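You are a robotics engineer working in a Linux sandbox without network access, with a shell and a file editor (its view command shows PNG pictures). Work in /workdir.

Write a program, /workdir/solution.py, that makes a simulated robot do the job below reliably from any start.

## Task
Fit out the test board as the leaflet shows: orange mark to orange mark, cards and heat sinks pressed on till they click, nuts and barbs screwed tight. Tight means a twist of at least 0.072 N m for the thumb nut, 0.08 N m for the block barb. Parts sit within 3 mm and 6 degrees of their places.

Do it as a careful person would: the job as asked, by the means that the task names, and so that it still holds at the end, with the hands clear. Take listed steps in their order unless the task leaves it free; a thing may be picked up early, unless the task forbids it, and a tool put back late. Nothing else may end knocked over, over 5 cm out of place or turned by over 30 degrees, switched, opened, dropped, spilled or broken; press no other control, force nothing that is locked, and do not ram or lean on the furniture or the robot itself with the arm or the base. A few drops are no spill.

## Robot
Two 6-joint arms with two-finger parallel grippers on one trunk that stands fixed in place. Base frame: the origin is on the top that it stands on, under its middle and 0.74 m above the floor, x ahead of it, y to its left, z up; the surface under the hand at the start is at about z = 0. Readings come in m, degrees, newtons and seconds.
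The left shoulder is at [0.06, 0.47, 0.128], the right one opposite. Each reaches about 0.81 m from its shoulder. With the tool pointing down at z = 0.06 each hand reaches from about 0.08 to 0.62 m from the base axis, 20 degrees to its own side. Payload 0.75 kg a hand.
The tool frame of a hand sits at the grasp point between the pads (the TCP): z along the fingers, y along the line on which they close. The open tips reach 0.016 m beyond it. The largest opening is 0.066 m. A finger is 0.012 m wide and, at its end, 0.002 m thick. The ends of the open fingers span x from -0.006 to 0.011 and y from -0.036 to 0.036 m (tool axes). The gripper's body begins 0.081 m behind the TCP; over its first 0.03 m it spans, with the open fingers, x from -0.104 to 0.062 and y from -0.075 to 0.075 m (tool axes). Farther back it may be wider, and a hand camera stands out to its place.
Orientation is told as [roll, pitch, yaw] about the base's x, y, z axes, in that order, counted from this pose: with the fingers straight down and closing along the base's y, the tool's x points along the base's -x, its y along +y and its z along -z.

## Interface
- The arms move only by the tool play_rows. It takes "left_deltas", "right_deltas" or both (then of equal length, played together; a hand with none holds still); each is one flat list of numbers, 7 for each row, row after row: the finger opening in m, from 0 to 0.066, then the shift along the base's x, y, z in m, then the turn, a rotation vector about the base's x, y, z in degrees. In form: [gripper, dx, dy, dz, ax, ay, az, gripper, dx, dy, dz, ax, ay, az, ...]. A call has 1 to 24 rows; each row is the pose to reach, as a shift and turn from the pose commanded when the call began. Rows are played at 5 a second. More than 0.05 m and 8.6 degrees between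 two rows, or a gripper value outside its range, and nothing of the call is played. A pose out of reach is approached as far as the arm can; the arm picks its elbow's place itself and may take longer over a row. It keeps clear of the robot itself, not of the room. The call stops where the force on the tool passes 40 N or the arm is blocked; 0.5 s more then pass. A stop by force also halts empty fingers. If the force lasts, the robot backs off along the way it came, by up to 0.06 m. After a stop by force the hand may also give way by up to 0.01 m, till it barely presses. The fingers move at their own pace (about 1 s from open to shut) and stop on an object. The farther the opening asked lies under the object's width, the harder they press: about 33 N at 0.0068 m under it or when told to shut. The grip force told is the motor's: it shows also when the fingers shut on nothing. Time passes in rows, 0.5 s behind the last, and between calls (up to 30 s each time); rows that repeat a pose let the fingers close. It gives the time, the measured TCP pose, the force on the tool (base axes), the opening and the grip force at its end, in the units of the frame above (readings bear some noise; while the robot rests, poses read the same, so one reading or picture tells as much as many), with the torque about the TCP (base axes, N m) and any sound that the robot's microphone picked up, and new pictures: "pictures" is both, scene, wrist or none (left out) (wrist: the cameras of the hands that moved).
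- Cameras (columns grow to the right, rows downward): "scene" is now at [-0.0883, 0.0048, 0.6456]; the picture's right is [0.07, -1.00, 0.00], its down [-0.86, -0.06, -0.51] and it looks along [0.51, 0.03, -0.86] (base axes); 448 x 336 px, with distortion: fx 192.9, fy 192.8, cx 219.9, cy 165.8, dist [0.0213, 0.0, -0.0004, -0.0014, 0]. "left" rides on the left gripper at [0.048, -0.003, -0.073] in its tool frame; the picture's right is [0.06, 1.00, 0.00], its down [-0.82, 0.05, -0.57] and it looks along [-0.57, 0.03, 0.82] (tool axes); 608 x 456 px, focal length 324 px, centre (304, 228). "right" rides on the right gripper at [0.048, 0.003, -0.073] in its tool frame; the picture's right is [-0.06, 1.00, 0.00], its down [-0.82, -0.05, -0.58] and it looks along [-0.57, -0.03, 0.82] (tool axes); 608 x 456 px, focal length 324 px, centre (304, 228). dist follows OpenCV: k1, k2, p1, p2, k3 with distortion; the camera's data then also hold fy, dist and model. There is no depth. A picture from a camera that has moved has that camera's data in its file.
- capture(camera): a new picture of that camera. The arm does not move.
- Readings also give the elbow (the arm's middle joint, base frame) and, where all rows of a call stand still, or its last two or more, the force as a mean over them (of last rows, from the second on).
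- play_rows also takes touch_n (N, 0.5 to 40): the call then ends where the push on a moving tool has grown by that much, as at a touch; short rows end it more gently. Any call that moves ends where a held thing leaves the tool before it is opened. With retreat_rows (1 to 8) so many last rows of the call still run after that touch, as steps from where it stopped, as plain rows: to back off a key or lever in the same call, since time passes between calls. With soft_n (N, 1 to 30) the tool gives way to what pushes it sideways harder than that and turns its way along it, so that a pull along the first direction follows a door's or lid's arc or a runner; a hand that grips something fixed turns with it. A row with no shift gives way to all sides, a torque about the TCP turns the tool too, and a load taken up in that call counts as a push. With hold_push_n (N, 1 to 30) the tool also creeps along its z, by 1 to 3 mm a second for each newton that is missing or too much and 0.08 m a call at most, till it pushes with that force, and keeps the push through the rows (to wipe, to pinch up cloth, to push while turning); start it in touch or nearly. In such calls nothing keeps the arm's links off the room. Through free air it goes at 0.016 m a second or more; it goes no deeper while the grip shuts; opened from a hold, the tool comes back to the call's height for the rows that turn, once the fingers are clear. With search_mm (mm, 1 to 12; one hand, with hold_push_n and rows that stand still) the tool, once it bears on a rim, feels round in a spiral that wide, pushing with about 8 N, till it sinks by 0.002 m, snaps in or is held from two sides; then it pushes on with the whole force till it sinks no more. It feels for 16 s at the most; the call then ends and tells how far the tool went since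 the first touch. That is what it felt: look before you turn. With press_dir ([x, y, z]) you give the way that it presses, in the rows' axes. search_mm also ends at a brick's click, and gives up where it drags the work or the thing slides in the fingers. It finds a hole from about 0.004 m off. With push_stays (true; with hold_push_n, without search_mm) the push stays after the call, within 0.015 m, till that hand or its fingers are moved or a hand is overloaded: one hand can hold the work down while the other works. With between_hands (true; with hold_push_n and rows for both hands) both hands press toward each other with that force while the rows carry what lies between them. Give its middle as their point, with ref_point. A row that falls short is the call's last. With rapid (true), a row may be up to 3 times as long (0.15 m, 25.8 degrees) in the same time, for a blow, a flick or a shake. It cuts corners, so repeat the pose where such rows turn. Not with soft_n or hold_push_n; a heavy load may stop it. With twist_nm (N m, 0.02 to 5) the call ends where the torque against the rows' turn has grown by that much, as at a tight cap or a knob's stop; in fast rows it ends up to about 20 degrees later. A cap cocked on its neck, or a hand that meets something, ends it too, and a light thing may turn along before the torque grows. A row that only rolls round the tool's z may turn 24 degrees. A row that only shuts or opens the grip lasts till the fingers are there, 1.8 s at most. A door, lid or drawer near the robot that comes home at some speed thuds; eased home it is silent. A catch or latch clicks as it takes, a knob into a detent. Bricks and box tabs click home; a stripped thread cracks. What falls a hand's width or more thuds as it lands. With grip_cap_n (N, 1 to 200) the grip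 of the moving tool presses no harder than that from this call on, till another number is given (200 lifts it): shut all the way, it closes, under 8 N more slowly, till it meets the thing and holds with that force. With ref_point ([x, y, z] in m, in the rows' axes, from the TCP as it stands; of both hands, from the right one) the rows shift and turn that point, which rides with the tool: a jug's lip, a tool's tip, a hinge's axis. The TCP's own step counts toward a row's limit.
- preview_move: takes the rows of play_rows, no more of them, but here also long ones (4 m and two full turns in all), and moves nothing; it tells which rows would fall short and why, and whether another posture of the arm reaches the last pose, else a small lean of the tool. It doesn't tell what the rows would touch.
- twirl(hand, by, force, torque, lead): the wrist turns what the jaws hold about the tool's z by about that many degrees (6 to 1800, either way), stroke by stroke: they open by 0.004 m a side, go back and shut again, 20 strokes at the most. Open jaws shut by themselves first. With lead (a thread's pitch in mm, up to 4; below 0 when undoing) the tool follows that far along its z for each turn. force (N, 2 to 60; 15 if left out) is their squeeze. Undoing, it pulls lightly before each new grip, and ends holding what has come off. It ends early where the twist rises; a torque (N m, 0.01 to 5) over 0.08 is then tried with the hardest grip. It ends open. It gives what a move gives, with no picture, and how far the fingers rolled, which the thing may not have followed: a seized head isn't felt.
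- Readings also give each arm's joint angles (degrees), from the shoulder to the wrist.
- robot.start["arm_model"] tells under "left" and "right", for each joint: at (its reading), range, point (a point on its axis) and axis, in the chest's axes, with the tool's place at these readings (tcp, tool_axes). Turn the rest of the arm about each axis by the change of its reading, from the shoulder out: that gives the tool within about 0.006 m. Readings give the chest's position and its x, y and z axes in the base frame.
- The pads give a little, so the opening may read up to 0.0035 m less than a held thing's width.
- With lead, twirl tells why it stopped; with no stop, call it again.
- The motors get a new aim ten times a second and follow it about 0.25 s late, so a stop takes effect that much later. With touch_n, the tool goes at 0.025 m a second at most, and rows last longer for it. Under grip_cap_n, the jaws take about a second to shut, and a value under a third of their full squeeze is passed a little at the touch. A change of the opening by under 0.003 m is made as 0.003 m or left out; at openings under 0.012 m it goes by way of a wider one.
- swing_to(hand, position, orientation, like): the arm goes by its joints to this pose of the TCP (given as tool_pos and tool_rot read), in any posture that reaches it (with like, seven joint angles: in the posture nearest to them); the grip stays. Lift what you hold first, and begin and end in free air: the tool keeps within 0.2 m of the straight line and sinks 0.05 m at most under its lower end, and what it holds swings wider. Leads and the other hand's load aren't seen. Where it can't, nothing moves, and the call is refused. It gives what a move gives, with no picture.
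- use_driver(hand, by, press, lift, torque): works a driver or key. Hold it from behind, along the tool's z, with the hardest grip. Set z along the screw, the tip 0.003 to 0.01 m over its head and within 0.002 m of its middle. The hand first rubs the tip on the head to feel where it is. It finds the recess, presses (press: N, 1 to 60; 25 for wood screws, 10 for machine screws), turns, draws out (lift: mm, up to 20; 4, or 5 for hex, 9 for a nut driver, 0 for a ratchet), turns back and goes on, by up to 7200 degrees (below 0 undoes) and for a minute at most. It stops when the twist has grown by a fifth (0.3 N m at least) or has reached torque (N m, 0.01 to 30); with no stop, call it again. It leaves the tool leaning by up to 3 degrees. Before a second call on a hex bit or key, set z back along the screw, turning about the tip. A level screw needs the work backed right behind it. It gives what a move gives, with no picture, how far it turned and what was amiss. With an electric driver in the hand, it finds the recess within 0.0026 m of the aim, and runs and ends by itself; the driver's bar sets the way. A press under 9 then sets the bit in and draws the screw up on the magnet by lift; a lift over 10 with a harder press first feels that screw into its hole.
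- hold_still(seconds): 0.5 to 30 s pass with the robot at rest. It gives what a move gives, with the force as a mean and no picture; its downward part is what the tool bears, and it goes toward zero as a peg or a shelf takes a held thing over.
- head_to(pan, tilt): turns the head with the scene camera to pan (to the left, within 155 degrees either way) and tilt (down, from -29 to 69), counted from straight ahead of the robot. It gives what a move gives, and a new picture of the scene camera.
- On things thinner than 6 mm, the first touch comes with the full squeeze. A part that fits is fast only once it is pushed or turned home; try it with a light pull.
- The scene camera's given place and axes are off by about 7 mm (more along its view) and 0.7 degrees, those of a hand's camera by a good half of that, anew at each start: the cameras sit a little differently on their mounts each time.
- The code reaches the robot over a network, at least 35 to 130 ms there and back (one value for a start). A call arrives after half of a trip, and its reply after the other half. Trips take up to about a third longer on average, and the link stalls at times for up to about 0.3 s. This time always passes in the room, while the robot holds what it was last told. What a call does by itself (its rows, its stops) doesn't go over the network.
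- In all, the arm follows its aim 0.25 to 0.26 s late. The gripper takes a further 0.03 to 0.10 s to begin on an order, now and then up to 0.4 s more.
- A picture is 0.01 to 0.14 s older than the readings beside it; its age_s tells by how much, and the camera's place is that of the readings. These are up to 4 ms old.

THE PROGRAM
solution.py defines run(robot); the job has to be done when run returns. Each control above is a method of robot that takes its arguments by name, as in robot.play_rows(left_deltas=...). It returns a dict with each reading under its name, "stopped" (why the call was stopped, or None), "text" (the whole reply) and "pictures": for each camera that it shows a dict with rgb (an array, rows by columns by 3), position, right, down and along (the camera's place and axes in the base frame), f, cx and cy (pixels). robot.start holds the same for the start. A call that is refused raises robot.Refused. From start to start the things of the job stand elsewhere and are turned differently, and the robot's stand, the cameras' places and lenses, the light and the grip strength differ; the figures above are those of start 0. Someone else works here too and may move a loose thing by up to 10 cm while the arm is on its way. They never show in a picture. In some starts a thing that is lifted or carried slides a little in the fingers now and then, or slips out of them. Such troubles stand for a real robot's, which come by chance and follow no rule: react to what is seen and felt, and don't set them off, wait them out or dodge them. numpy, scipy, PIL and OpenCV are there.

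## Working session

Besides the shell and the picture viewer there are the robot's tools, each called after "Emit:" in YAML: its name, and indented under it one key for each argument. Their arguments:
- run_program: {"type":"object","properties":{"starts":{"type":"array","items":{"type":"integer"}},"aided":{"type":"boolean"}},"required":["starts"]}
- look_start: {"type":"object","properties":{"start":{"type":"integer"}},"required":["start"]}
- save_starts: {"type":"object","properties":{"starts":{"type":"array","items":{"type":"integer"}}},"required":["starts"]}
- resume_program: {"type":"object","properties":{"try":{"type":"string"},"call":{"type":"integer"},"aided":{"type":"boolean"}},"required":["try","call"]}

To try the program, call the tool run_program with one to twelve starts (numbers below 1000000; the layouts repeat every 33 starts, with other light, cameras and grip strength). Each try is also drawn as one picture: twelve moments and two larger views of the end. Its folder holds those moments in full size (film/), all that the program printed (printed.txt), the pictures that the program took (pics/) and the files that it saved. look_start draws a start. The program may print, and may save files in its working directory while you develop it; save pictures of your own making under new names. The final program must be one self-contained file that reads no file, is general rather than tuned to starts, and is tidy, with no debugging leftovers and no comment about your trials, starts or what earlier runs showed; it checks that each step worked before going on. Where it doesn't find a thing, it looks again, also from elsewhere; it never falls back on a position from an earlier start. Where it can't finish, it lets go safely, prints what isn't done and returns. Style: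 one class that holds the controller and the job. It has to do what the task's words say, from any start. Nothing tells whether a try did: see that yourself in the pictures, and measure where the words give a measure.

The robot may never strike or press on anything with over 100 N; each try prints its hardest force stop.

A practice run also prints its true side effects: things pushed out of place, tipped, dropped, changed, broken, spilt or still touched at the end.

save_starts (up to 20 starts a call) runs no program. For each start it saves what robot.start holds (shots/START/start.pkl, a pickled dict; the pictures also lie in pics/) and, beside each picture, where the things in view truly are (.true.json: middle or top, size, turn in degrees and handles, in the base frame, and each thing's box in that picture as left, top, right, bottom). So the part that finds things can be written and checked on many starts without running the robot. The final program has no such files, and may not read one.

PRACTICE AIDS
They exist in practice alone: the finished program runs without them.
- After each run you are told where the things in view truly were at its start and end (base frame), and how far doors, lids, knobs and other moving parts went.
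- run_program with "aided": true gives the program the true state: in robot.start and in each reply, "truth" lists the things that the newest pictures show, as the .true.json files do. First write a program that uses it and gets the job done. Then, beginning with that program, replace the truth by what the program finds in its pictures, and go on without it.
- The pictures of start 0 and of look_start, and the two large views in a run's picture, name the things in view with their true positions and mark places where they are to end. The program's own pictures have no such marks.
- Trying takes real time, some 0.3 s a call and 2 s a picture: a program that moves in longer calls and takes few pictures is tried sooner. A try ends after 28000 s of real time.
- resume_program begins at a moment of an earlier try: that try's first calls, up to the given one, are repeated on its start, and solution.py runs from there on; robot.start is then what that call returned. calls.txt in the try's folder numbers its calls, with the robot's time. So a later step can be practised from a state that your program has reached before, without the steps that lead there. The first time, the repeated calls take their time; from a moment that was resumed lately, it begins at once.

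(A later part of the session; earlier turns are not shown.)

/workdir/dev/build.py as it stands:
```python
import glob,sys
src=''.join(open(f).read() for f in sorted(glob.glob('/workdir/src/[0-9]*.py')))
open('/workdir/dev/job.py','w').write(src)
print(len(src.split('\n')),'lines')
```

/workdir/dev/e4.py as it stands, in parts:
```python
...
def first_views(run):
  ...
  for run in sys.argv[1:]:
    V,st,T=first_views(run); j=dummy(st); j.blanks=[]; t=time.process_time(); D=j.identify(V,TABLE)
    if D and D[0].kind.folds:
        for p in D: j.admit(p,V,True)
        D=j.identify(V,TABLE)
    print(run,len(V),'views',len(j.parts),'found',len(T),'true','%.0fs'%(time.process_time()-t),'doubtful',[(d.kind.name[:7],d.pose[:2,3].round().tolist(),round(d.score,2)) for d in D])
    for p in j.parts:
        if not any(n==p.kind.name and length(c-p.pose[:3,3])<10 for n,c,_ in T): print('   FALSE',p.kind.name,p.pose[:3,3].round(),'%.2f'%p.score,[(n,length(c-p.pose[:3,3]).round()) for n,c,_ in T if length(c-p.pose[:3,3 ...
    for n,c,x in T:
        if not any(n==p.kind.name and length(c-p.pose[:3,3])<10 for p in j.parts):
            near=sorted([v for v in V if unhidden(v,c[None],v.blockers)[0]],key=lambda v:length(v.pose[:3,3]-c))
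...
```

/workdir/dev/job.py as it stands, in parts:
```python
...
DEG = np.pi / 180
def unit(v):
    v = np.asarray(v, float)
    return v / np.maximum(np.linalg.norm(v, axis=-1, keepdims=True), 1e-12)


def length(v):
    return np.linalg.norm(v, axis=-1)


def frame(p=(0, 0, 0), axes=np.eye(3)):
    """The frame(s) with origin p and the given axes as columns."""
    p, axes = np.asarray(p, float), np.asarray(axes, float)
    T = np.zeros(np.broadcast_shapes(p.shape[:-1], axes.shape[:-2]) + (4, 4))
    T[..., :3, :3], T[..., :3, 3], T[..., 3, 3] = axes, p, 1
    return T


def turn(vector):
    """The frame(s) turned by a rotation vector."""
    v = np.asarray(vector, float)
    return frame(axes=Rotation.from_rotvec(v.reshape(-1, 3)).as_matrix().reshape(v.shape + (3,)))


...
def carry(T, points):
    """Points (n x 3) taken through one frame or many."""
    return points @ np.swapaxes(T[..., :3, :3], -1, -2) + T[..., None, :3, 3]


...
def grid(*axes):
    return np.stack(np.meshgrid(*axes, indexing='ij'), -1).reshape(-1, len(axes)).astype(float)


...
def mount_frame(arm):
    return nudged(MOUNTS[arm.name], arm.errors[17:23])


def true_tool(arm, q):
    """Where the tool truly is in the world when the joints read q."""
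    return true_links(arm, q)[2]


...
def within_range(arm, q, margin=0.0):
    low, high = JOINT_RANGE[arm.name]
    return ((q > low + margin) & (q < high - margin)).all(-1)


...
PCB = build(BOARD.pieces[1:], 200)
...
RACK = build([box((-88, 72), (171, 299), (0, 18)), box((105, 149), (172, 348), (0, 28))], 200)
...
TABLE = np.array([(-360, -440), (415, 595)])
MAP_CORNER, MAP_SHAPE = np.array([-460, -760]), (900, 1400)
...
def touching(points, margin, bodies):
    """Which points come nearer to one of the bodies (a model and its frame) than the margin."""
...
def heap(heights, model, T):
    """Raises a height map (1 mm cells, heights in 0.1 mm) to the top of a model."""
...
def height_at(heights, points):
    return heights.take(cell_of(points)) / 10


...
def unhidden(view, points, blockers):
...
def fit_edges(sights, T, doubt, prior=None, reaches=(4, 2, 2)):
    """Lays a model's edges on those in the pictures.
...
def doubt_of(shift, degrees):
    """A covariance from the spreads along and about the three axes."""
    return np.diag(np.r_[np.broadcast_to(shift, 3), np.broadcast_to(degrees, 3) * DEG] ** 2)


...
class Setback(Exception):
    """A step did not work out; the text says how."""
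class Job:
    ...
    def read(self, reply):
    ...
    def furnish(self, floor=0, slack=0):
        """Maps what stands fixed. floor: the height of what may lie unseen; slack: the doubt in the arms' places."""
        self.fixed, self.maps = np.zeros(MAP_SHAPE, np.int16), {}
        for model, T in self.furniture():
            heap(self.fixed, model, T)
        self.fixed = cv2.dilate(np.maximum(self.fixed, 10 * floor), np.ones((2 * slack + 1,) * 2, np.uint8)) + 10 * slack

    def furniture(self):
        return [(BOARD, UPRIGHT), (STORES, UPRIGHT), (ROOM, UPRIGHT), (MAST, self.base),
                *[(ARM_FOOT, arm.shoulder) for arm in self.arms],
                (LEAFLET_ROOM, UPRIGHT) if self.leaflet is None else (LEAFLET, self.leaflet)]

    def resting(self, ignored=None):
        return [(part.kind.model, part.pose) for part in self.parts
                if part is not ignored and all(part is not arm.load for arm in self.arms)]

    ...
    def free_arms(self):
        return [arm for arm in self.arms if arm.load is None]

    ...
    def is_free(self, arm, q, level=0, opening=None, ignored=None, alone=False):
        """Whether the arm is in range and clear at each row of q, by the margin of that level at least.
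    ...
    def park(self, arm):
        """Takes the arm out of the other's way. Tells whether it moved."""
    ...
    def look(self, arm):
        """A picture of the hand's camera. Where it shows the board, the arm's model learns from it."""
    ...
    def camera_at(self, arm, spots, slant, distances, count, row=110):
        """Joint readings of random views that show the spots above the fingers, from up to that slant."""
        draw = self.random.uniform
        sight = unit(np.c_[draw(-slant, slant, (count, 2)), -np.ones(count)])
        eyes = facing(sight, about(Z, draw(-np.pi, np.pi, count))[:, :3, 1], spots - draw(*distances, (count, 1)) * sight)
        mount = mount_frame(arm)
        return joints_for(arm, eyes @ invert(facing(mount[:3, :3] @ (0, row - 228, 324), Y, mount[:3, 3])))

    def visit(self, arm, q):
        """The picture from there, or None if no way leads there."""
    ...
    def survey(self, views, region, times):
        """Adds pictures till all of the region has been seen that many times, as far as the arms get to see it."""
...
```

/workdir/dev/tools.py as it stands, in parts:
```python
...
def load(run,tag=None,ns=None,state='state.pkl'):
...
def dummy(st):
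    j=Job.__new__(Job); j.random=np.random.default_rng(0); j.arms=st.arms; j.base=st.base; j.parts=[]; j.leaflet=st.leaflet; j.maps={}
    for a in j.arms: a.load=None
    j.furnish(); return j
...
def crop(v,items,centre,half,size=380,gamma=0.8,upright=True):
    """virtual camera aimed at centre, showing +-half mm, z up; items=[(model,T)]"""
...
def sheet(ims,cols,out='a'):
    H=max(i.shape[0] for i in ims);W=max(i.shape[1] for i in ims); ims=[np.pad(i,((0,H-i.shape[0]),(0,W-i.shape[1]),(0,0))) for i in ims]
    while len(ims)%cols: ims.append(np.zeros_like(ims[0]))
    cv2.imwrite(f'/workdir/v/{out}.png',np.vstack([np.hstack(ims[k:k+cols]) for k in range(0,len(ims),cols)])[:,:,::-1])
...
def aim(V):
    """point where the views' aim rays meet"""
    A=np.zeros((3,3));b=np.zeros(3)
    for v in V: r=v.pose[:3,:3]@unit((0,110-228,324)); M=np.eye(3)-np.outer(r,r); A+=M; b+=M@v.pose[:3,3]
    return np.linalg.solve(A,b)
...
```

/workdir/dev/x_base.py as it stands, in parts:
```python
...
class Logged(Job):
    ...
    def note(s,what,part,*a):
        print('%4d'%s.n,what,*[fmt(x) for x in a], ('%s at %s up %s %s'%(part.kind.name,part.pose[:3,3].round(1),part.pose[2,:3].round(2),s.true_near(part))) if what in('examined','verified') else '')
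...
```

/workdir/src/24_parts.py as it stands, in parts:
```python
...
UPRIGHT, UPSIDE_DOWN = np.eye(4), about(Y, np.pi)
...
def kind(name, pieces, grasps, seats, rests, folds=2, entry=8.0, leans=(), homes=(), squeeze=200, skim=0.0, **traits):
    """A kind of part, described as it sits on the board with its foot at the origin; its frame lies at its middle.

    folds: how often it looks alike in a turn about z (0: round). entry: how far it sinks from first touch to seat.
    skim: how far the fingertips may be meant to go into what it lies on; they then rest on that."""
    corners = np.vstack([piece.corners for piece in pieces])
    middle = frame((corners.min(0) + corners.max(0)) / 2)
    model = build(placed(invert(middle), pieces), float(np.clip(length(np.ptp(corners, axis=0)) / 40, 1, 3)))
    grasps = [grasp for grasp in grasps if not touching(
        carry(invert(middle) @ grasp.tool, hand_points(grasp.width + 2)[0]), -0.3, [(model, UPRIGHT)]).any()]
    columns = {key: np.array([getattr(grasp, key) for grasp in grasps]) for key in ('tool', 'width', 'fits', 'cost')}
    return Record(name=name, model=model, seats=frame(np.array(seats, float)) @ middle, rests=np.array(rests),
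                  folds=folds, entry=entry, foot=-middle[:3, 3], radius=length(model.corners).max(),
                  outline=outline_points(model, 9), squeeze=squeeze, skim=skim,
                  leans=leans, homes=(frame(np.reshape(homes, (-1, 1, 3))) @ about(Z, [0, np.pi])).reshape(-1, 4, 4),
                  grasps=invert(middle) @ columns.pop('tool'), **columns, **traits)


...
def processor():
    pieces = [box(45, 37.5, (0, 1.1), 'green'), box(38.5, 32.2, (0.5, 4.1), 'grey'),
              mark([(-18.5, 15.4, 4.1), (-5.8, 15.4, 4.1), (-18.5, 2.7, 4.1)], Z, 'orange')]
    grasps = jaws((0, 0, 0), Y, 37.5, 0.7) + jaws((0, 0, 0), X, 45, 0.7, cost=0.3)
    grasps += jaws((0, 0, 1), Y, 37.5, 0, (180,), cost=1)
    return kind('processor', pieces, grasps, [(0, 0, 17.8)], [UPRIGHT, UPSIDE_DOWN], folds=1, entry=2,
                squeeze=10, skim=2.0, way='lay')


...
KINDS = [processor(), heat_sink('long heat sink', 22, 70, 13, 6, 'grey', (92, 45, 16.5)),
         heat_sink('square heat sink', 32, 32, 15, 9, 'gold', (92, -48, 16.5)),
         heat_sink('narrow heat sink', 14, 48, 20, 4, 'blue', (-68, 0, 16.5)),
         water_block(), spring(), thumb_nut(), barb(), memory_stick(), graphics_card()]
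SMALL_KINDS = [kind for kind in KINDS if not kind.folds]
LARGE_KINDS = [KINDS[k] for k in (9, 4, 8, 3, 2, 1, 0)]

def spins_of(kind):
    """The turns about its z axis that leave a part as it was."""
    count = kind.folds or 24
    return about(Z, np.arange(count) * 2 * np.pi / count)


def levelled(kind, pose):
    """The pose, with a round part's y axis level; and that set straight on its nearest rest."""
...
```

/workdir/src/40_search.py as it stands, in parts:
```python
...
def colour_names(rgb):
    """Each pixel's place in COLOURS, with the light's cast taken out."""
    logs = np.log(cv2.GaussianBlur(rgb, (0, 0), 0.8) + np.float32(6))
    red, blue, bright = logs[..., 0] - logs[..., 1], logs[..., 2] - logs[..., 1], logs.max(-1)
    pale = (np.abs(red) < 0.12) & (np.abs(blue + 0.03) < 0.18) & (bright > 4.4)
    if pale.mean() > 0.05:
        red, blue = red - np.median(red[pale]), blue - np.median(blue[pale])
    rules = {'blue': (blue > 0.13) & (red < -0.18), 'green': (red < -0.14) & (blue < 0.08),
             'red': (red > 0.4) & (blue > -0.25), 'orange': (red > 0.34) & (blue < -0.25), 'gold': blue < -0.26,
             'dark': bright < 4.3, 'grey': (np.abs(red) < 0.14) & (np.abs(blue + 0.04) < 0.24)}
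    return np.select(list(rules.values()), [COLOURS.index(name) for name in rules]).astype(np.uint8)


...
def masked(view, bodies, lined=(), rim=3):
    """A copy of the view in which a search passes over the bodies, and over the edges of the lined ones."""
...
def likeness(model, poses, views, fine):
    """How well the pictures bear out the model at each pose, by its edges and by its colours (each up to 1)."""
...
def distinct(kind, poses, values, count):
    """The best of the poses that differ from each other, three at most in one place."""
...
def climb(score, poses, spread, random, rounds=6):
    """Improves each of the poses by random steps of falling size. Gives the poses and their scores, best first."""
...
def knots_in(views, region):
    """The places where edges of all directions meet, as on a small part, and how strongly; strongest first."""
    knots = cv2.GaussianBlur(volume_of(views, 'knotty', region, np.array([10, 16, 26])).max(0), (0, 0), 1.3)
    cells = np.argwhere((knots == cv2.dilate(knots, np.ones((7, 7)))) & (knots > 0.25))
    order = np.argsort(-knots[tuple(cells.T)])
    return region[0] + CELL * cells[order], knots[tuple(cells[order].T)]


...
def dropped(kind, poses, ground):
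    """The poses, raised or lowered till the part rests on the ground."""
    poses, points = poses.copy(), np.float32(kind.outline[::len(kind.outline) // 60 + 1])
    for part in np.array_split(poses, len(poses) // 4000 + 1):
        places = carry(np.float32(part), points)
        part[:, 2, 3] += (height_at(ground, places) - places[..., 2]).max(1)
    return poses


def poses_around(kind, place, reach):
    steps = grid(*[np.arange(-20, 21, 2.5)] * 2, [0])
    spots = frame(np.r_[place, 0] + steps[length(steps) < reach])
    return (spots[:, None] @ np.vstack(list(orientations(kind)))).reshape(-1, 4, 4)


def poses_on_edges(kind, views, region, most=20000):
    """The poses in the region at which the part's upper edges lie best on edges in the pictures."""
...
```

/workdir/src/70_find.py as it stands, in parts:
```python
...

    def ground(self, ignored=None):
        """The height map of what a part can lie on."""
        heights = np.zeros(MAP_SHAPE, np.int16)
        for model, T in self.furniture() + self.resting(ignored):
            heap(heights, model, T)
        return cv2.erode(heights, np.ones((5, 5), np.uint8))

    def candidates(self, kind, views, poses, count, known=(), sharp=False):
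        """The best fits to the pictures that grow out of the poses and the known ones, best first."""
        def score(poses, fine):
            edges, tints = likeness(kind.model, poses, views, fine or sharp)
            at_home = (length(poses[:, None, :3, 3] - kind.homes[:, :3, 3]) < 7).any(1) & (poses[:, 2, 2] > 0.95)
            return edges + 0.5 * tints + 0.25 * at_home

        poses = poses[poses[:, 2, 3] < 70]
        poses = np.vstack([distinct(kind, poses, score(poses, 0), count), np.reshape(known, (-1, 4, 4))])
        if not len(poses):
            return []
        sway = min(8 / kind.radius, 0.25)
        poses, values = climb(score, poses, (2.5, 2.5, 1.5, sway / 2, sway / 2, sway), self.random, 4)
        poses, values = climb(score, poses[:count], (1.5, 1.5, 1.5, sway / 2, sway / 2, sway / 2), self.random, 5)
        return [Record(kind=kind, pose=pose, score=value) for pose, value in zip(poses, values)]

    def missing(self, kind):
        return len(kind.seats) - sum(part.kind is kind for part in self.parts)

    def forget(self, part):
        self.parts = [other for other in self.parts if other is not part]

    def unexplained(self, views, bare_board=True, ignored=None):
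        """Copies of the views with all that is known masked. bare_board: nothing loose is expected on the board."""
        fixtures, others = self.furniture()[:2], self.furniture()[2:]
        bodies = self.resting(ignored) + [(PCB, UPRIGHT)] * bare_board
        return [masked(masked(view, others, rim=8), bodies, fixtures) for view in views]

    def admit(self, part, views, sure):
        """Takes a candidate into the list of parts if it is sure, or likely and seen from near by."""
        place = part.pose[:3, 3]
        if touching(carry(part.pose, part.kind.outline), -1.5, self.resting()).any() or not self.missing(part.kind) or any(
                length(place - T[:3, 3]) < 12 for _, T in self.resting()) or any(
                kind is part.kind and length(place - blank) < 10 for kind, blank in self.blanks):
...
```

```bash
cd /workdir && cp -r src /tmp/src_backup1 && python3 - <<'E'
p='src/70_find.py'; s=open(p).read()
a=s.index("    def ground(self"); 
new='''    def ground(self, ignored=None):
        """The height map of what a part can lie on."""
        heights = np.zeros(MAP_SHAPE, np.int16)
        for model, T in self.furniture() + self.resting(ignored):
            heap(heights, model, T)
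        return heights

    def candidates(self, kind, views, poses, count, known=(), sharp=False):
        """The best fits to the pictures that grow out of the poses and the known ones, best first."""
        def score(poses, fine):
            edges, tints = likeness(kind.model, poses, views, fine or sharp)
            at_home = (length(poses[:, None, :3, 3] - kind.homes[:, :3, 3]) < 7).any(1) & (poses[:, 2, 2] > 0.95)
            return edges + 0.5 * tints + 0.25 * at_home

        poses = poses[poses[:, 2, 3] < 70]
        poses = np.vstack([distinct(kind, poses, score(poses, 0), count), np.reshape(known, (-1, 4, 4))])
        if not len(poses):
            return []
        sway = min(8 / kind.radius, 0.25)
        poses, values = climb(score, poses, (2.5, 2.5, 1.5, sway / 2, sway / 2, sway), self.random, 4)
        poses, values = climb(score, poses[:count], (1.5, 1.5, 1.5, sway / 2, sway / 2, sway / 2), self.random, 5)
        return [Record(kind=kind, pose=pose, score=value, seat=None, failures=0) for pose, value in zip(poses, values)]

    def missing(self, kind):
        return max(len(kind.seats) - sum(part.kind is kind for part in self.parts), 0)

    def forget(self, part):
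        self.parts = [other for other in self.parts if other is not part]

    def unexplained(self, views, bare_board=True, ignored=None):
        """Copies of the views with all that is known masked. bare_board: nothing loose is expected on the board."""
        fixtures, others = self.furniture()[:2], self.furniture()[2:]
        bodies = self.resting(ignored) + [(PCB, UPRIGHT)] * bare_board
        return [masked(masked(view, others, rim=8), bodies, fixtures) for view in views]

    def is_new(self, part):
        """Whether a candidate is neither a known part nor something that has already proved to be none."""
        taken = [T[:3, 3] for _, T in self.resting()] + [place for kind, place in self.blanks if kind is part.kind]
        return not (touching(carry(part.pose, part.kind.outline), -1.5, self.resting()).any()
                    or (length(np.reshape(taken, (-1, 3)) - part.pose[:3, 3]) < 11).any())

    def identify(self, views, region, bare_board):
        """Adds the missing parts that the pictures show in the region. Gives the candidates that need a closer look."""
        ground, views, doubtful = self.ground(), self.unexplained(views, bare_board), []
        for kind in filter(self.missing, LARGE_KINDS):
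            poses = dropped(kind, poses_on_edges(kind, views, region), ground)
            for part in self.candidates(kind, views, poses, 8 + len(kind.homes), kind.homes):
                if part.score > 0.4 and self.missing(kind) and self.is_new(part):
                    if part.score < 0.68:
                        doubtful.append(part)
                        break
                    self.parts.append(part)
                    views = [masked(view, [(kind.model, part.pose)]) for view in views]
        if doubtful or not any(map(self.missing, SMALL_KINDS)):
            return doubtful
        views, found = [masked(view, [(RACK, UPRIGHT)] * bare_board) for view in views], []
        for place, strength in list(zip(*knots_in(views, region)))[:10 + 2 * sum(map(self.missing, SMALL_KINDS))]:
            near = [view for view in views if unhidden(view, np.r_[place, 10][None], ())[0]]
            rivals = [part for kind in SMALL_KINDS for part in self.candidates(
                kind, near, dropped(kind, poses_around(kind, place, 0.75 * kind.radius), ground), 3)[:1]]
            if len(rivals) > 1:
                second, best = sorted(rivals, key=lambda part: part.score)[-2:]
                sure = best.score > max(0.68, second.score + 0.06) and strength > 0.68
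                found.append((best.score + strength + 0.3 * bool(self.missing(best.kind)), sure, best))
        for _, sure, part in sorted(found, key=lambda entry: -entry[0]):
            if self.is_new(part):
                (self.parts if sure and self.missing(part.kind) else doubtful).append(part)
        return doubtful[:2 * sum(map(self.missing, SMALL_KINDS))]

    def look_closely(self, part, arms, near=None):
        """Two pictures of a part from near by and from different sides, by the first of the arms that gets them."""
        spot, views, heights = part.pose[:3, 3], [], self.heights(part)[0]
        for arm in arms:
            q = self.camera_at(arm, spot, 0.6, np.array([125, 175]) + part.kind.radius, 900, 150)
            q = q[within_range(arm, q, 2 * DEG) & self.is_free(arm, q, 3, 66, alone=True)]
            rays = (true_tool(arm, q) @ mount_frame(arm))[:, :3, 3] - spot
            line = spot + rays * np.linspace(0.08, 0.9, 30)[:, None, None]
            costs = (np.abs(q - (arm.q if near is None else near)).max(1) + 2 * (1 - unit(rays)[:, 2]) + length(rays) / 100
                     + 0.5 * np.minimum((line[..., 2] < height_at(heights, line)).sum(0), 6))
            for _ in range(min(len(q), 5)):
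                best = np.argmin(costs)
                views += filter(None, [self.visit(arm, q[best])])
                if len(views) > 1:
                    return views
                costs += 8 * np.maximum(0.6 - length(unit(rays) - unit(rays[best])), 0)
        return views

    def nearest_arms(self, place):
        return sorted(self.free_arms(), key=lambda arm: length(arm.shoulder[:2, 3] - place[:2]))

    def sights_of(self, part, views):
        """The part in each picture, with all that may hide it."""
        bodies = [(model, T) for model, T in self.resting(part)
                  if length(T[:3, 3] - part.pose[:3, 3]) < 60 + part.kind.radius + length(model.corners).max()]
        return [(part.kind.model, view, view.blockers + bodies + self.furniture()[:2]) for view in views]

    def best_fit(self, part, kind, views):
        """The exact pose at which a part of that kind, near the part's noted place, best suits close pictures."""
        place, rest, ground = part.pose[:2, 3], self.unexplained(views, False, part), self.ground(part)
        sights = [(kind.model, *sight[1:]) for sight in self.sights_of(part, views)]

        def fitted(start, doubt, bonus, reaches=(6, 3, 2, 2)):
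            pose, _, share = fit_edges(sights, start, doubt, reaches=reaches)
            edges, tints = likeness(kind.model, pose[None], rest, 1)
            return Record(kind=kind, seen=pose, share=share, doubt=doubt, bonus=bonus, edges=edges[0], tints=tints[0],
                          value=share + 0.5 * edges[0] + 0.25 * tints[0] + bonus)

        poses = poses_on_edges(kind, rest, place + [[-24], [24]], 6000) if kind.folds else poses_around(kind, place, 18)
        homes = kind.homes[length(kind.homes[:, :2, 3] - place) < 15]
        found = self.candidates(kind, rest, dropped(kind, poses, ground), 8, [part.pose, *homes], not kind.folds)
        fits = []
        for option in [option for option in found if option.score > found[0].score - 0.15]:
            free, straight = levelled(kind, option.pose)
            fits.append(fitted(dropped(kind, straight[None], ground)[0], doubt_of((2, 2, 0.5), (0.5, 0.5, 5)), 0.04))
            if np.ptp(height_at(ground, carry(free, 1.15 * kind.outline))) > 2:
                fits.append(fitted(free, doubt_of(2, 200 / kind.radius), 0))
        best = max(fits, key=lambda fit: fit.value, default=None)
        if best is None:
            return Record(value=0, share=0)
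        across = best.seen[:3, np.argsort(np.abs(best.seen[2, :3]))[:2]].T
        fits += [fitted(frame(step * way) @ best.seen, best.doubt, best.bonus, (2, 2, 2))
                 for way in across for step in (-4, -2.7, -1.5, 1.5, 2.7, 4) if kind.folds]
        best = max(fits, key=lambda fit: fit.value)
        best.pose = dropped(kind, best.seen[None], ground)[0]
        if abs(best.pose[2, 3] - best.seen[2, 3]) > 2 or not best.bonus:
            best.pose = best.seen
        return best

    def locate(self, part, views):
        """Notes a part's exact pose, and for a small one its kind, from close pictures. Tells whether it is there."""
        fits = [self.best_fit(part, kind, views) for kind in rivals_of(part.kind)]
        best = max(fits, key=lambda fit: fit.value)
        part.fits = fits
        if best.share < 0.25 or best.value < 0.7:
            return False
        part.kind, part.pose, part.seen, part.share = best.kind, best.pose, best.seen, best.share
        return True

    def examine(self, part, arms, near=None):
        """Takes new pictures of a part and locates it in them. Tells whether it is still there."""
        return self.locate(part, self.look_closely(part, arms, near))

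    def take_stock(self, views, region, bare_board):
        """Looks over the region, and closer where in doubt, till no part is missing or no candidate is left."""
        for attempt in range(6):
            self.furnish(75 if self.missing(LARGE_KINDS[0]) else 32)
            if attempt == 0:
                self.survey(views, region, 2)
            doubtful = self.identify(views, region, bare_board)
            self.furnish(75 if self.missing(LARGE_KINDS[0]) else 32)
            for part in doubtful:
                place, rivals = part.pose[:3, 3], rivals_of(part.kind)
                if any(map(self.missing, rivals)) and self.is_new(part):
                    real = self.examine(part, self.nearest_arms(place)) and self.is_new(part)
                    self.note('doubtful', part, real)
                    self.parts += [part] * real
                    self.blanks += [(kind, place) for kind in rivals if not real]
            if not (doubtful and any(map(self.missing, KINDS))):
                break
        self.furnish()

    def search(self, kind, place):
        """Looks for a missing part: around the place where it was last known, then all over the table."""
        around = np.clip(place[:2] + [[-135], [135]], *TABLE)
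        for attempt, region in enumerate((around, TABLE, TABLE)):
            self.blanks *= attempt < 2
            for arm in self.arms:
                self.park(arm)
            self.take_stock([], region, False)
            if any(part.kind is kind and part.seat is None for part in self.parts):
                return
        raise Setback(f'no {kind.name} is to be found')
'''
open(p,'w').write(s[:a]+new)

p='src/40_search.py'; s=open(p).read()
s=s.replace('''    poses, points = poses.copy(), np.float32(kind.outline[::len(kind.outline) // 60 + 1])
''','''    poses, points = poses.copy(), np.float32(kind.outline[::len(kind.outline) // 60 + 1])
    ground = cv2.erode(ground, np.ones((5, 5), np.uint8))
''')
open(p,'w').write(s)
p='src/24_parts.py'; s=open(p).read()
s=s.replace('''def spins_of(kind):''','''def rivals_of(kind):
    """The kinds that may be taken for this one from afar."""
    return [kind] if kind.folds else SMALL_KINDS


def spins_of(kind):''')
open(p,'w').write(s)
E
cat > dev/e6.py <<'E'
"""benchmark of locate on logged close views: true small parts and false places"""
import sys,re; sys.path.insert(0,'/workdir/dev')
from tools import *
from e4 import first_views
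for run in sys.argv[1:]:
    V,st=load(run); j=dummy(st); j.blanks=[]
    close=[v for v in V if v.pose[2,3]<215 and v.width>60]
    for a,b in zip(close,close[1:]):
        if b.n-a.n>3: continue
        A=np.zeros((3,3));r0=np.zeros(3)
        for v in (a,b): r=v.pose[:3,:3]@unit((0,150-228,324)); M=np.eye(3)-np.outer(r,r); A+=M; r0+=M@v.pose[:3,3]
        p=np.linalg.solve(A,r0)
        if not 0<p[2]<30: continue
        T=[(x['name'],np.array(x['centre'])*1000+st.shift,x) for v in (a,b) for x in v.truth if x['name'] in KIND]
        spots=[p]+[np.array(c) for c in [(-58,-272,10),(-58,-318,10),(-13,-281,8),(27,-323,8),(-87,-128,8),(151,-128,8),(-87,128,8),(44,-40,30),(-61,-208,10)] if 20<length(p[:2]-c[:2])<60]
        for c in spots:
            near=min(T,key=lambda t:length(t[1]-c)) if T else None
            real=near is not None and length((near[1]-c)[:2])<20
            if real and KIND[near[0]].folds: continue
            j.parts=[Record(kind=KIND[k],pose=P,seat=s) for k,P,s in b.parts if length((P[:3,3]-c)[:2])>20]
            part=Record(kind=KIND['thumb nut'],pose=frame(c)); ok=j.locate(part,[a,b])
            print(run[4:],b.n,c.round(),(near[0][-6:],near[2].get('tilt')) if real else 'none','->',part.kind.name[-6:] if ok else '-',(part.pose[:3,3]-near[1]).round(1) if ok and real else '',' | '.join('%.2f(%.2f %.2f %.2f)'%(f.value,f.share,f.edges,f.tints) for f in part.fits if f.value))
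E
python3 dev/build.py; (python3 dev/e2.py 014_start0 014_start1 014_start10 014_start12 014_start4 014_start7 2>&1 | tail) & (python3 dev/e6.py 014_start0 014_start1 014_start4 014_start7 014_start10 014_start12 > /tmp/e6.txt 2>&1); wait; cat /tmp/e6.txt
```

```text
1954 lines
014_start4 294 memory stick True share 0.66 err [-0.65  4.75  0.79] tilt 15 0 0.6s
014_start7 96 processor True share 0.33 err [ 0.13  0.19 -4.8 ] tilt 1 13 0.7s
2 bad of 44
start0 90 [  18. -298.   24.] ('k barb', 90) -> -  0.40(0.25 0.11 0.22) | 0.44(0.27 0.21 0.09) | 0.51(0.21 0.08 0.89)
start0 90 [ -13 -281    8] none -> -  0.23(0.17 0.03 0.02) | 0.36(0.24 0.11 0.07) | 0.37(0.08 0.06 0.88)
start0 90 [  27 -323    8] none -> -  0.29(0.03 -0.00 0.87) | 0.29(0.05 -0.02 0.84) | 0.46(0.17 0.08 0.85)
start0 162 [-132. -162.   13.] ('spring', 0) -> spring [ 0.4 -0.3  0. ] 1.10(0.59 0.55 0.78) | 0.74(0.31 0.37 0.84) | 0.33(0.18 0.21 0.00)
start0 162 [ -87 -128    8] none -> -  0.51(0.22 0.09 0.81) | 0.49(0.23 0.11 0.79) | 0.40(0.23 0.34 0.00)
start0 206 [-155.  -62.   15.] ('spring', 0) -> spring [-0.5  0.3  0. ] 1.07(0.56 0.53 0.80) | 0.76(0.31 0.38 0.89) | 0.34(0.17 0.25 0.00)
start0 237 [46. 40. 24.] ('spring', 0) -> spring [ 0.4  0.4 -0.6] 0.84(0.54 0.27 0.50) | 0.53(0.28 0.19 0.47) | 0.37(0.26 0.21 0.00)
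start0 241 [-238. -250.   14.] ('mb nut', 0) -> mb nut [-0.5  0.1  0. ] 0.58(0.22 0.20 0.87) | 1.07(0.54 0.54 0.89) | 0.28(0.16 0.16 0.02)
start0 264 [ 101. -355.    2.] ('mb nut', 0) -> mb nut [0.2 0.2 0. ] 0.56(0.22 0.24 0.74) | 1.02(0.54 0.58 0.60) | 0.40(0.19 0.28 0.14)
start0 302 [-164. -121.   12.] ('mb nut', 0) -> mb nut [0.2 0.1 0. ] 0.55(0.17 0.22 0.92) | 1.33(0.73 0.65 0.92) | 0.38(0.19 0.30 0.00)
start0 323 [ 153. -203.    8.] ('mb nut', 0) -> mb nut [0.7 0.2 0. ] 0.53(0.20 0.27 0.63) | 1.01(0.50 0.57 0.72) | 0.44(0.20 0.38 0.04)
start0 367 [  11. -287.    7.] ('k barb', 90) -> k barb [-0.4  0.3 -0.2] 0.35(0.24 0.08 0.13) | 0.37(0.24 0.10 0.19) | 0.85(0.44 0.31 0.86)
start0 367 [ -13 -281    8] none -> -  0.24(0.16 0.08 0.00) | 0.15(0.07 0.08 0.00) | 0.35(0.06 0.04 0.91)
start0 367 [  27 -323    8] none -> -  0.45(0.27 0.21 0.13) | 0.35(0.06 0.09 0.82) | 0.47(0.19 0.11 0.90)
start1 102 [ -74. -258.   29.] none -> -  0.34(0.14 0.00 0.79) | 0.45(0.22 0.03 0.69) | 0.45(0.18 0.09 0.73)
start1 102 [ -58 -272   10] none -> -  0.34(0.07 0.05 0.82) | 0.42(0.27 0.14 0.32) | 0.62(0.31 0.25 0.76)
start1 102 [ -61 -208   10] none -> spring  0.74(0.40 0.37 0.59) | 0.60(0.27 0.27 0.63) | 0.43(0.24 0.19 0.22)
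start1 104 [ -58 -272   10] none -> -  0.39(0.20 0.17 0.41) | 0.40(0.25 0.12 0.38) | 0.59(0.31 0.19 0.73)
start1 104 [ -61 -208   10] none -> -  0.69(0.35 0.26 0.83) | 0.60(0.25 0.23 0.79) | 0.30(0.09 0.02 0.64)
start1 164 [-159.  -80.    5.] ('k barb', 90) -> k barb [-0.3  0.2 -0.2] 0.43(0.15 0.04 0.88) | 0.48(0.20 0.15 0.65) | 0.85(0.43 0.32 0.86)
start1 208 [ 310. -252.   15.] ('k barb', 90) -> k barb [ 0.5  0.  -0.2] 0.45(0.24 0.18 0.35) | 0.49(0.23 0.20 0.48) | 0.97(0.58 0.33 0.76)
start1 231 [ 134. -221.   11.] ('k barb', 0) -> k barb [-0.2 -0.8  0.5] 0.40(0.09 0.08 0.91) | 0.40(0.09 0.08 0.91) | 0.95(0.41 0.60 0.82)
start1 272 [ 156. -165.   10.] ('spring', 0) -> spring [ 0.1 -0.5  0. ] 0.94(0.50 0.42 0.78) | 0.78(0.34 0.37 0.86) | 0.28(0.15 0.18 0.00)
start1 272 [ 151 -128    8] none -> -  0.46(0.14 0.13 0.85) | 0.47(0.16 0.15 0.80) | 0.23(0.16 0.06 0.00)
start1 307 [ -89. -128.   16.] ('mb nut', 0) -> mb nut [0.4 0.1 0.2] 0.54(0.25 0.11 0.77) | 0.98(0.57 0.41 0.82) | 0.33(0.24 0.07 0.05)
start4 97 [ -29. -340.    9.] ('k barb', 90) -> k barb [ 0.3  0.5 -0.2] 0.40(0.20 0.10 0.44) | 0.36(0.10 0.04 0.80) | 0.83(0.48 0.20 0.81)
start4 97 [ -58 -318   10] none -> -  0.33(0.25 0.05 0.07) | 0.49(0.36 0.17 0.15) | 0.60(0.38 0.10 0.68)
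start4 97 [  27 -323    8] none -> -  0.22(0.06 0.04 0.43) | 0.30(0.07 -0.01 0.77) | 0.35(0.07 0.06 0.87)
start4 101 [ -39. -318.   16.] ('k barb', 90) -> -  0.30(0.17 0.02 0.30) | 0.42(0.31 0.17 0.11) | 0.54(0.28 0.15 0.74)
start4 101 [ -58 -272   10] none -> -  0.32(0.17 0.19 0.04) | 0.45(0.38 0.10 0.06) | 0.42(0.19 0.17 0.60)
start4 101 [ -13 -281    8] none -> -  0.22(0.05 0.06 0.41) | 0.23(0.07 0.04 0.40) | 0.34(0.05 0.06 0.88)
start4 176 [ 44 -40  30] none -> -  0.39(0.19 0.12 0.38) | 0.31(0.15 0.05 0.36) | 0.25(0.16 0.11 0.00)
start7 96 [ -58 -272   10] none -> -  0.30(0.05 0.01 0.84) | 0.30(0.05 0.02 0.83) | 0.48(0.26 0.09 0.69)
start7 96 [ -13 -281    8] none -> -  0.22(0.16 0.03 0.00) | 0.15(0.10 0.02 0.00) | 0.36(0.08 0.03 0.92)
start7 96 [ -61 -208   10] none -> -  0.32(0.12 0.10 0.43) | 0.33(0.12 0.05 0.60) | 0.38(0.18 0.11 0.42)
start7 126 [ 44 -40  30] none -> -  0.42(0.23 0.17 0.27) | 0.34(0.22 0.11 0.13) | 0.28(0.22 0.13 0.00)
start7 168 [  30. -165.    9.] ('spring', 0) -> spring [-0.2 -0.4  0.1] 1.01(0.58 0.48 0.63) | 0.73(0.35 0.30 0.75) | 0.40(0.15 -0.03 0.90)
start7 203 [ -23. -135.   11.] ('mb nut', 0) -> mb nut [ 0.2 -0.4 -0.1] 0.57(0.23 0.21 0.78) | 1.10(0.62 0.49 0.78) | 0.36(0.26 0.20 0.00)
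start7 245 [ 126. -154.    6.] ('k barb', 90) -> k barb [-0.5 -0.2 -0.1] 0.46(0.15 0.10 0.86) | 0.44(0.18 0.11 0.67) | 0.91(0.48 0.41 0.78)
start7 245 [ 151 -128    8] none -> -  0.53(0.31 0.00 0.88) | 0.42(0.13 0.13 0.77) | 0.24(0.14 0.20 0.00)
start7 290 [ 125. -396.   14.] ('k barb', 0) -> k barb [-0.6  0.4  0.5] 0.39(0.13 -0.01 0.91) | 0.42(0.11 0.08 0.91) | 0.95(0.43 0.55 0.82)
start12 266 [-23. 361.   5.] none -> -  0.30(0.03 0.02 0.89) | 0.32(0.04 0.03 0.89) | 0.09(0.03 0.04 0.00)
```

```bash
cd /workdir && cat > dev/e7.py <<'E'
import sys,re; sys.path.insert(0,'/workdir/dev')
from tools import *
ims=[]
for run,n,name,p in [('014_start0',90,'block barb',(18,-298,12)),('014_start4',101,'block barb',(-39,-325,14)),('014_start4',294,'memory stick',None),('014_start7',96,'processor',(-20,-230,11))]:
    V,st=load(run,ns=range(n-4,n+1)); V=V[-2:]; j=dummy(st)
    j.parts=[Record(kind=KIND[k],pose=T,seat=s) for k,T,s in V[-1].parts]
    if p is None:
        A=aim(V); part=min([q for q in j.parts if q.kind.name==name and q.seat is None],key=lambda q:length(q.pose[:3,3]-A)); 
    else:
        j.parts=[q for q in j.parts if length(q.pose[:2,3]-p[:2])>25]; part=Record(kind=KIND[name],pose=frame(p))
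    p=part.pose[:3,3]; f=j.best_fit(part,KIND[name],V); print(run,n,f.value,f.share,f.pose[:3,3],f.pose[2,:3],[ (np.array(x['centre'])*1000+st.shift,x.get('yaw'),x.get('tilt')) for x in V[-1].truth if x['name']==name])
    ims+=[crop(v,[(f.kind.model,f.seen)],p,f.kind.radius+15,380) for v in V]
sheet(ims,4)
E
python3 dev/e7.py
```

```text
014_start0 90 0.5021925236964142 0.21253169751763987 [  15.43 -284.37   13.77] [-1.  0. -0.] [(array([  14., -299.,   14.]), -47.0, 90), (array([ 261., -201.,   10.]), 1.0, 90)]
014_start4 101 0.8050459112401115 0.45452391784975993 [ -35.87 -336.71   13.76] [-1.  0. -0.] [(array([ 122., -157.,   10.]), -129.0, 90), (array([ -36., -337.,   14.]), 149.0, 90)]
014_start4 294 0.8869578472357895 0.5218760881182826 [ -7.86 187.33  22.8 ] [-0.01  0.02  1.  ] [(array([ -8., 283.,  22.]), -90.0, 0), (array([ 0., 78., 35.]), -90.0, 1), (array([ -8., 219.,  22.]), 90.0, 0), (array([ -8., 187.,  22.]), -90.0, 0)]
014_start7 96 0.745782459565115 0.35886273554951414 [ -19.82 -229.77    6.18] [-0.01 -0.    1.  ] [(array([ -20., -230.,   11.]), 3.0, 13)]
```

View /workdir/v/a.png

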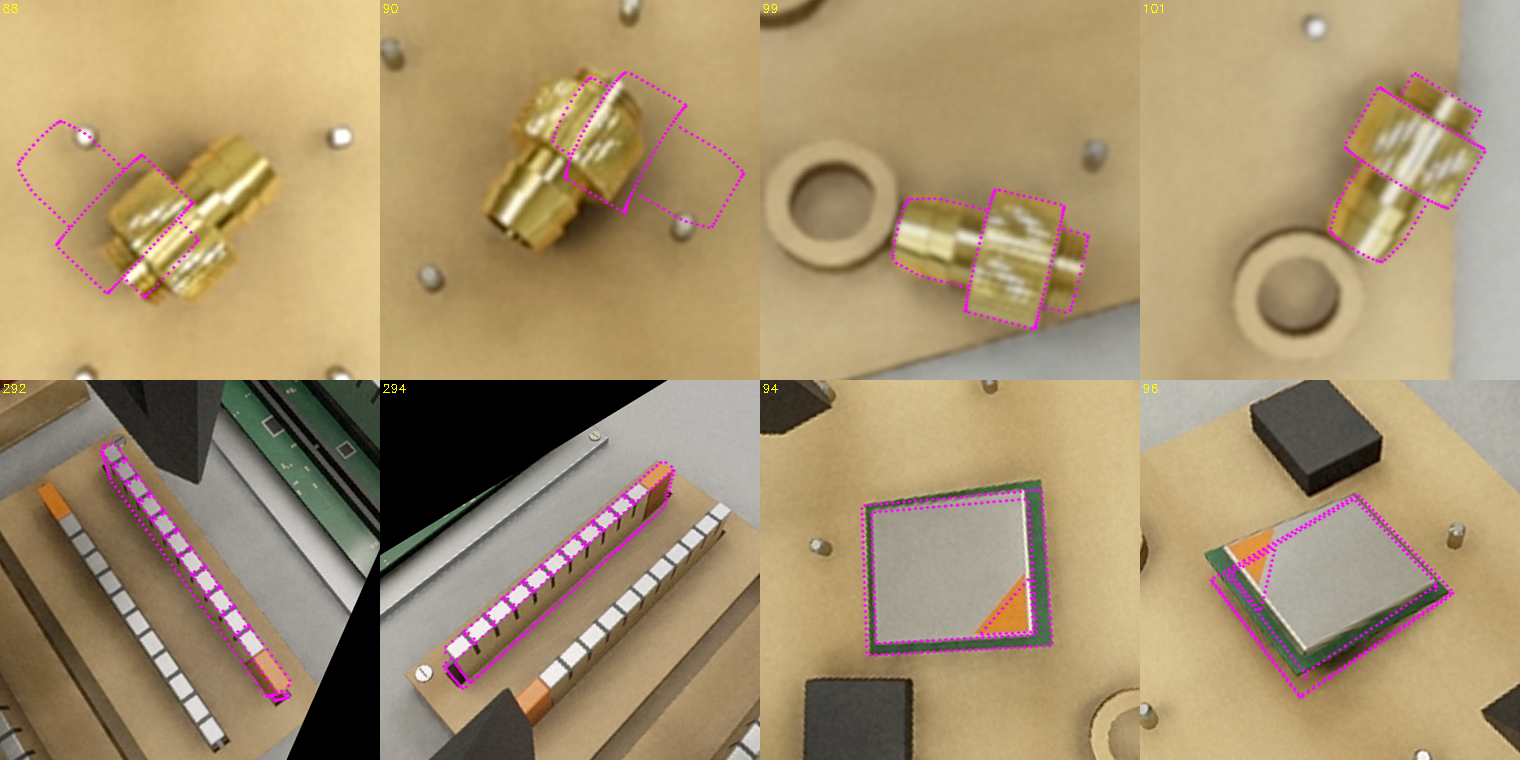

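```bash
cd /workdir && python3 - <<'E'
p='src/40_search.py'; s=open(p).read()
s=s.replace("""    rules = {'blue'""","""    glints = cv2.GaussianBlur(np.abs(bright - cv2.GaussianBlur(bright, (0, 0), 2)), (0, 0), 2) > 0.018
    rules = {'blue'""")
s=s.replace("""'orange': (red > 0.34) & (blue < -0.25), 'gold': blue < -0.26,
             'dark': bright < 4.3, 'grey'""","""'orange': (red > 0.34) & (blue < -0.25),
             'gold': (blue < -0.26) & (glints | (blue + red < -0.62)), 'dark': bright < 4.3,
             'grey'""")
open(p,'w').write(s)
p='src/70_find.py'; s=open(p).read()
s=s.replace("np.ptp(height_at(ground, carry(free, 1.15 * kind.outline))) > 2","np.ptp(height_at(ground, carry(free, grid(*np.linspace(-1.1, 1.1, 25) * kind.half[:, None])))) > 2")
open(p,'w').write(s)
p='src/24_parts.py'; s=open(p).read()
s=s.replace("foot=-middle[:3, 3], radius","foot=-middle[:3, 3], half=model.corners.max(0),\n                  radius").replace("""length(model.corners).max(),
                  outline=""","""length(model.corners).max(), outline=""")
s=s.replace("squeeze=10, skim=2.0, way='lay')","squeeze=10, skim=2.0, way='lay', leans=turn(14 * DEG * np.array([X, -X, Y, -Y])))")
open(p,'w').write(s)
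E
python3 dev/build.py; cat > dev/e8.py <<'E'
import sys,re; sys.path.insert(0,'/workdir/dev')
from tools import *
from e4 import first_views
pal=np.array([(255,255,255),(150,150,150),(0,0,0),(0,0,255),(0,160,0),(255,220,0),(255,120,0),(255,0,0)],np.uint8)
ims=[]
for run in sys.argv[1:]:
    V,st,T=first_views(run)
    for n,c,x in [t for t in T if t[0] in('block barb','square heat sink')]:
        near=sorted([v for v in V if unhidden(v,c[None],v.blockers)[0]],key=lambda v:length(v.pose[:3,3]-c))
        for v in near[:1]:
            w=Record(**{**vars(v),'rgb':pal[colour_names(v.rgb)]}); ims+=[crop(v,[],c,45,130),crop(w,[],c,45,130,gamma=1)]
sheet(ims,12)
E
python3 dev/e8.py 014_start0 014_start1 014_start4 014_start7 014_start10 014_start12 013_start13 013_start16 013_start20 013_start3 013_start5 013_start26
```

```text
1956 lines
```

View /workdir/v/a.png

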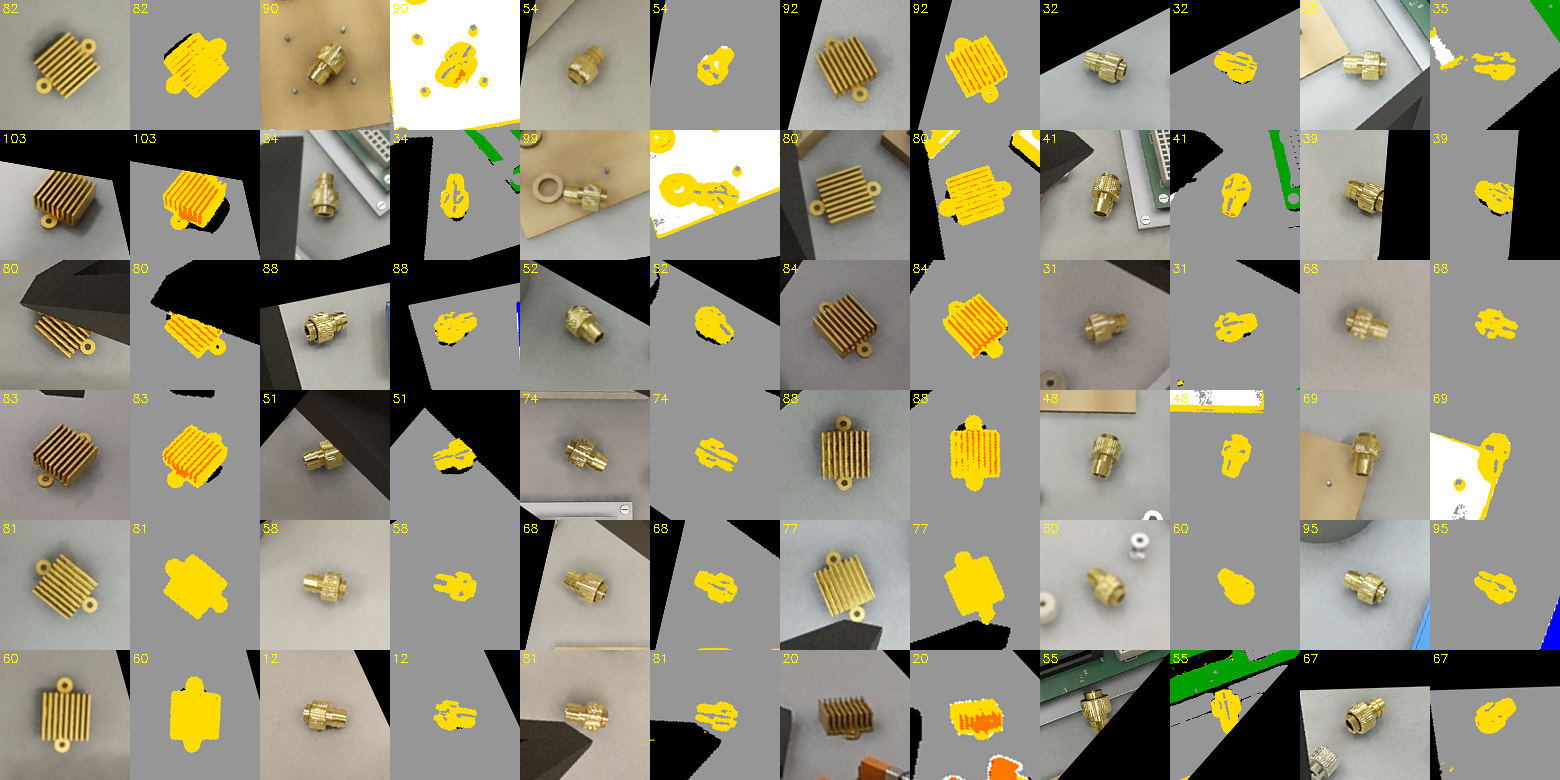

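```bash
cd /workdir && sed -i 's/D=j.identify(V,TABLE)/D=j.identify(V,TABLE,True)/g; s/for p in D: j.admit(p,V,True)/j.parts+=D/; s/round(d.score,2)/round(float(d.score),2)/; s/d.kind.name\[:7\]/d.kind.name[-6:]/' dev/e4.py && python3 - <<'E'
p='/workdir/dev/e4.py'; s=open(p).read()
s=s.replace(""",'doubtful',[(d.kind.name[-6:],d.pose[:2,3].round().tolist(),round(float(d.score),2)) for d in D])""",""",'doubtful',''.join('T' if any(length(c-d.pose[:3,3])<14 for n,c,_ in T) else 'f' for d in D))""")
s=s.replace("if not any(n==p.kind.name and length(c-p.pose[:3,3])<10 for p in j.parts):","if not any(n==p.kind.name and length(c-p.pose[:3,3])<14 for p in j.parts) and not any(length(c-p.pose[:3,3])<14 for p in D):")
s=s.replace("if not any(n==p.kind.name and length(c-p.pose[:3,3])<10 for n,c,_ in T)","if not any(n==p.kind.name and length(c-p.pose[:3,3])<14 for n,c,_ in T)")
open(p,'w').write(s)
E
(python3 dev/e2.py 014_start0 014_start1 014_start10 014_start12 014_start4 014_start7 2>&1 | tail; python3 dev/e6.py 014_start0 014_start1 014_start4 014_start7 | grep -E "barb|none" | awk '{print}' | cut -c1-150 | grep -E "barb|0\.[6-9][0-9]\(" ) & (python3 dev/e4.py 014_start0 014_start1 014_start10 014_start12 014_start4 014_start7 013_start13 013_start16 013_start20 013_start3 2>&1 | cut -c1-200 > /tmp/e4.txt); wait; cat /tmp/e4.txt
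```

```text
014_start4 294 memory stick True share 0.66 err [-0.65  4.75  0.79] tilt 15 0 0.7s
1 bad of 44
start0 90 [  18. -298.   24.] ('k barb', 90) -> k barb [-0.5  0.5 -0.2] 0.40(0.25 0.11 0.22) | 0.44(0.27 0.21 0.09) | 0.85(0.47 0.24 0.85)
start0 367 [  11. -287.    7.] ('k barb', 90) -> k barb [-0.4  0.3 -0.2] 0.35(0.24 0.08 0.13) | 0.38(0.24 0.12 0.19) | 0.86(0.44 0.31 0.86)
start1 102 [ -58 -272   10] none -> -  0.38(0.07 0.08 0.90) | 0.34(0.07 0.03 0.86) | 0.60(0.31 0.20 0.73)
start1 102 [ -61 -208   10] none -> spring  0.74(0.40 0.37 0.59) | 0.61(0.27 0.27 0.70) | 0.43(0.25 0.19 0.19)
start1 104 [ -61 -208   10] none -> -  0.69(0.35 0.26 0.83) | 0.65(0.28 0.33 0.81) | 0.29(0.18 0.14 0.00)
start1 164 [-159.  -80.    5.] ('k barb', 90) -> k barb [-0.3  0.2 -0.2] 0.43(0.15 0.04 0.88) | 0.48(0.20 0.15 0.65) | 0.84(0.43 0.32 0.82)
start1 208 [ 310. -252.   15.] ('k barb', 90) -> k barb [ 0.5  0.  -0.2] 0.45(0.24 0.18 0.35) | 0.49(0.23 0.20 0.48) | 0.94(0.58 0.33 0.64)
start1 231 [ 134. -221.   11.] ('k barb', 0) -> k barb [-0.2 -0.8  0.5] 0.40(0.09 0.08 0.91) | 0.40(0.09 0.08 0.91) | 0.94(0.41 0.60 0.75)
start4 97 [ -29. -340.    9.] ('k barb', 90) -> k barb [ 0.3  0.5 -0.2] 0.40(0.20 0.10 0.44) | 0.36(0.10 0.04 0.80) | 0.83(0.49 0.20 0.81)
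start4 101 [ -39. -318.   16.] ('k barb', 90) -> -  0.31(0.23 0.02 0.25) | 0.40(0.22 0.10 0.36) | 0.56(0.27 0.14 0.69)
start7 245 [ 126. -154.    6.] ('k barb', 90) -> k barb [-0.5 -0.2 -0.1] 0.46(0.15 0.10 0.86) | 0.44(0.18 0.11 0.67) | 0.91(0.48 0.41 0.78)
start7 290 [ 125. -396.   14.] ('k barb', 0) -> k barb [-0.5  0.5  0.5] 0.39(0.13 -0.01 0.91) | 0.42(0.11 0.08 0.91) | 0.94(0.42 0.55 0.83)
014_start0 36 views 17 found 20 true 25s doubtful TTTfff
014_start1 40 views 18 found 20 true 23s doubtful TTTf
014_start10 36 views 18 found 20 true 20s doubtful TTff
014_start12 38 views 16 found 18 true 17s doubtful TTTTffTf
   FALSE graphics card [242. 321.   6.] 0.90 []
   FALSE memory stick [ -8. 186.  22.] 0.81 []
014_start4 42 views 18 found 20 true 19s doubtful TfTf
014_start7 37 views 19 found 20 true 22s doubtful TT
013_start13 41 views 17 found 20 true 22s doubtful TTfTTf
013_start16 39 views 15 found 19 true 20s doubtful TTTTTfffff
   FALSE graphics card [-116.  130.   12.] 0.71 []
013_start20 39 views 17 found 17 true 29s doubtful TTfTff
   FALSE graphics card [ 32. 132.  20.] 0.77 []
   FALSE memory stick [ -8. 185.  24.] 0.83 []
   FALSE memory stick [ -8. 218.  23.] 0.72 []
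   FALSE water block [ 184. -282.   54.] 0.55 []
   MISSED water block [ 192. -283.   14.] 0 views at [269, 270, 280, 283, 326, 477]
013_start3 38 views 18 found 20 true 31s doubtful TTff
   FALSE graphics card [126. 260.  35.] 0.41 []
   FALSE square heat sink [  -6. -199.   18.] 0.46 [('processor', np.float64(18.0))]
   MISSED square heat sink [225. 284.   8.] 0 views at [302, 310, 316, 340, 355, 361]
   MISSED graphics card [179. 130.  17.] 80 views at [291, 321, 324, 365, 382, 395]
```

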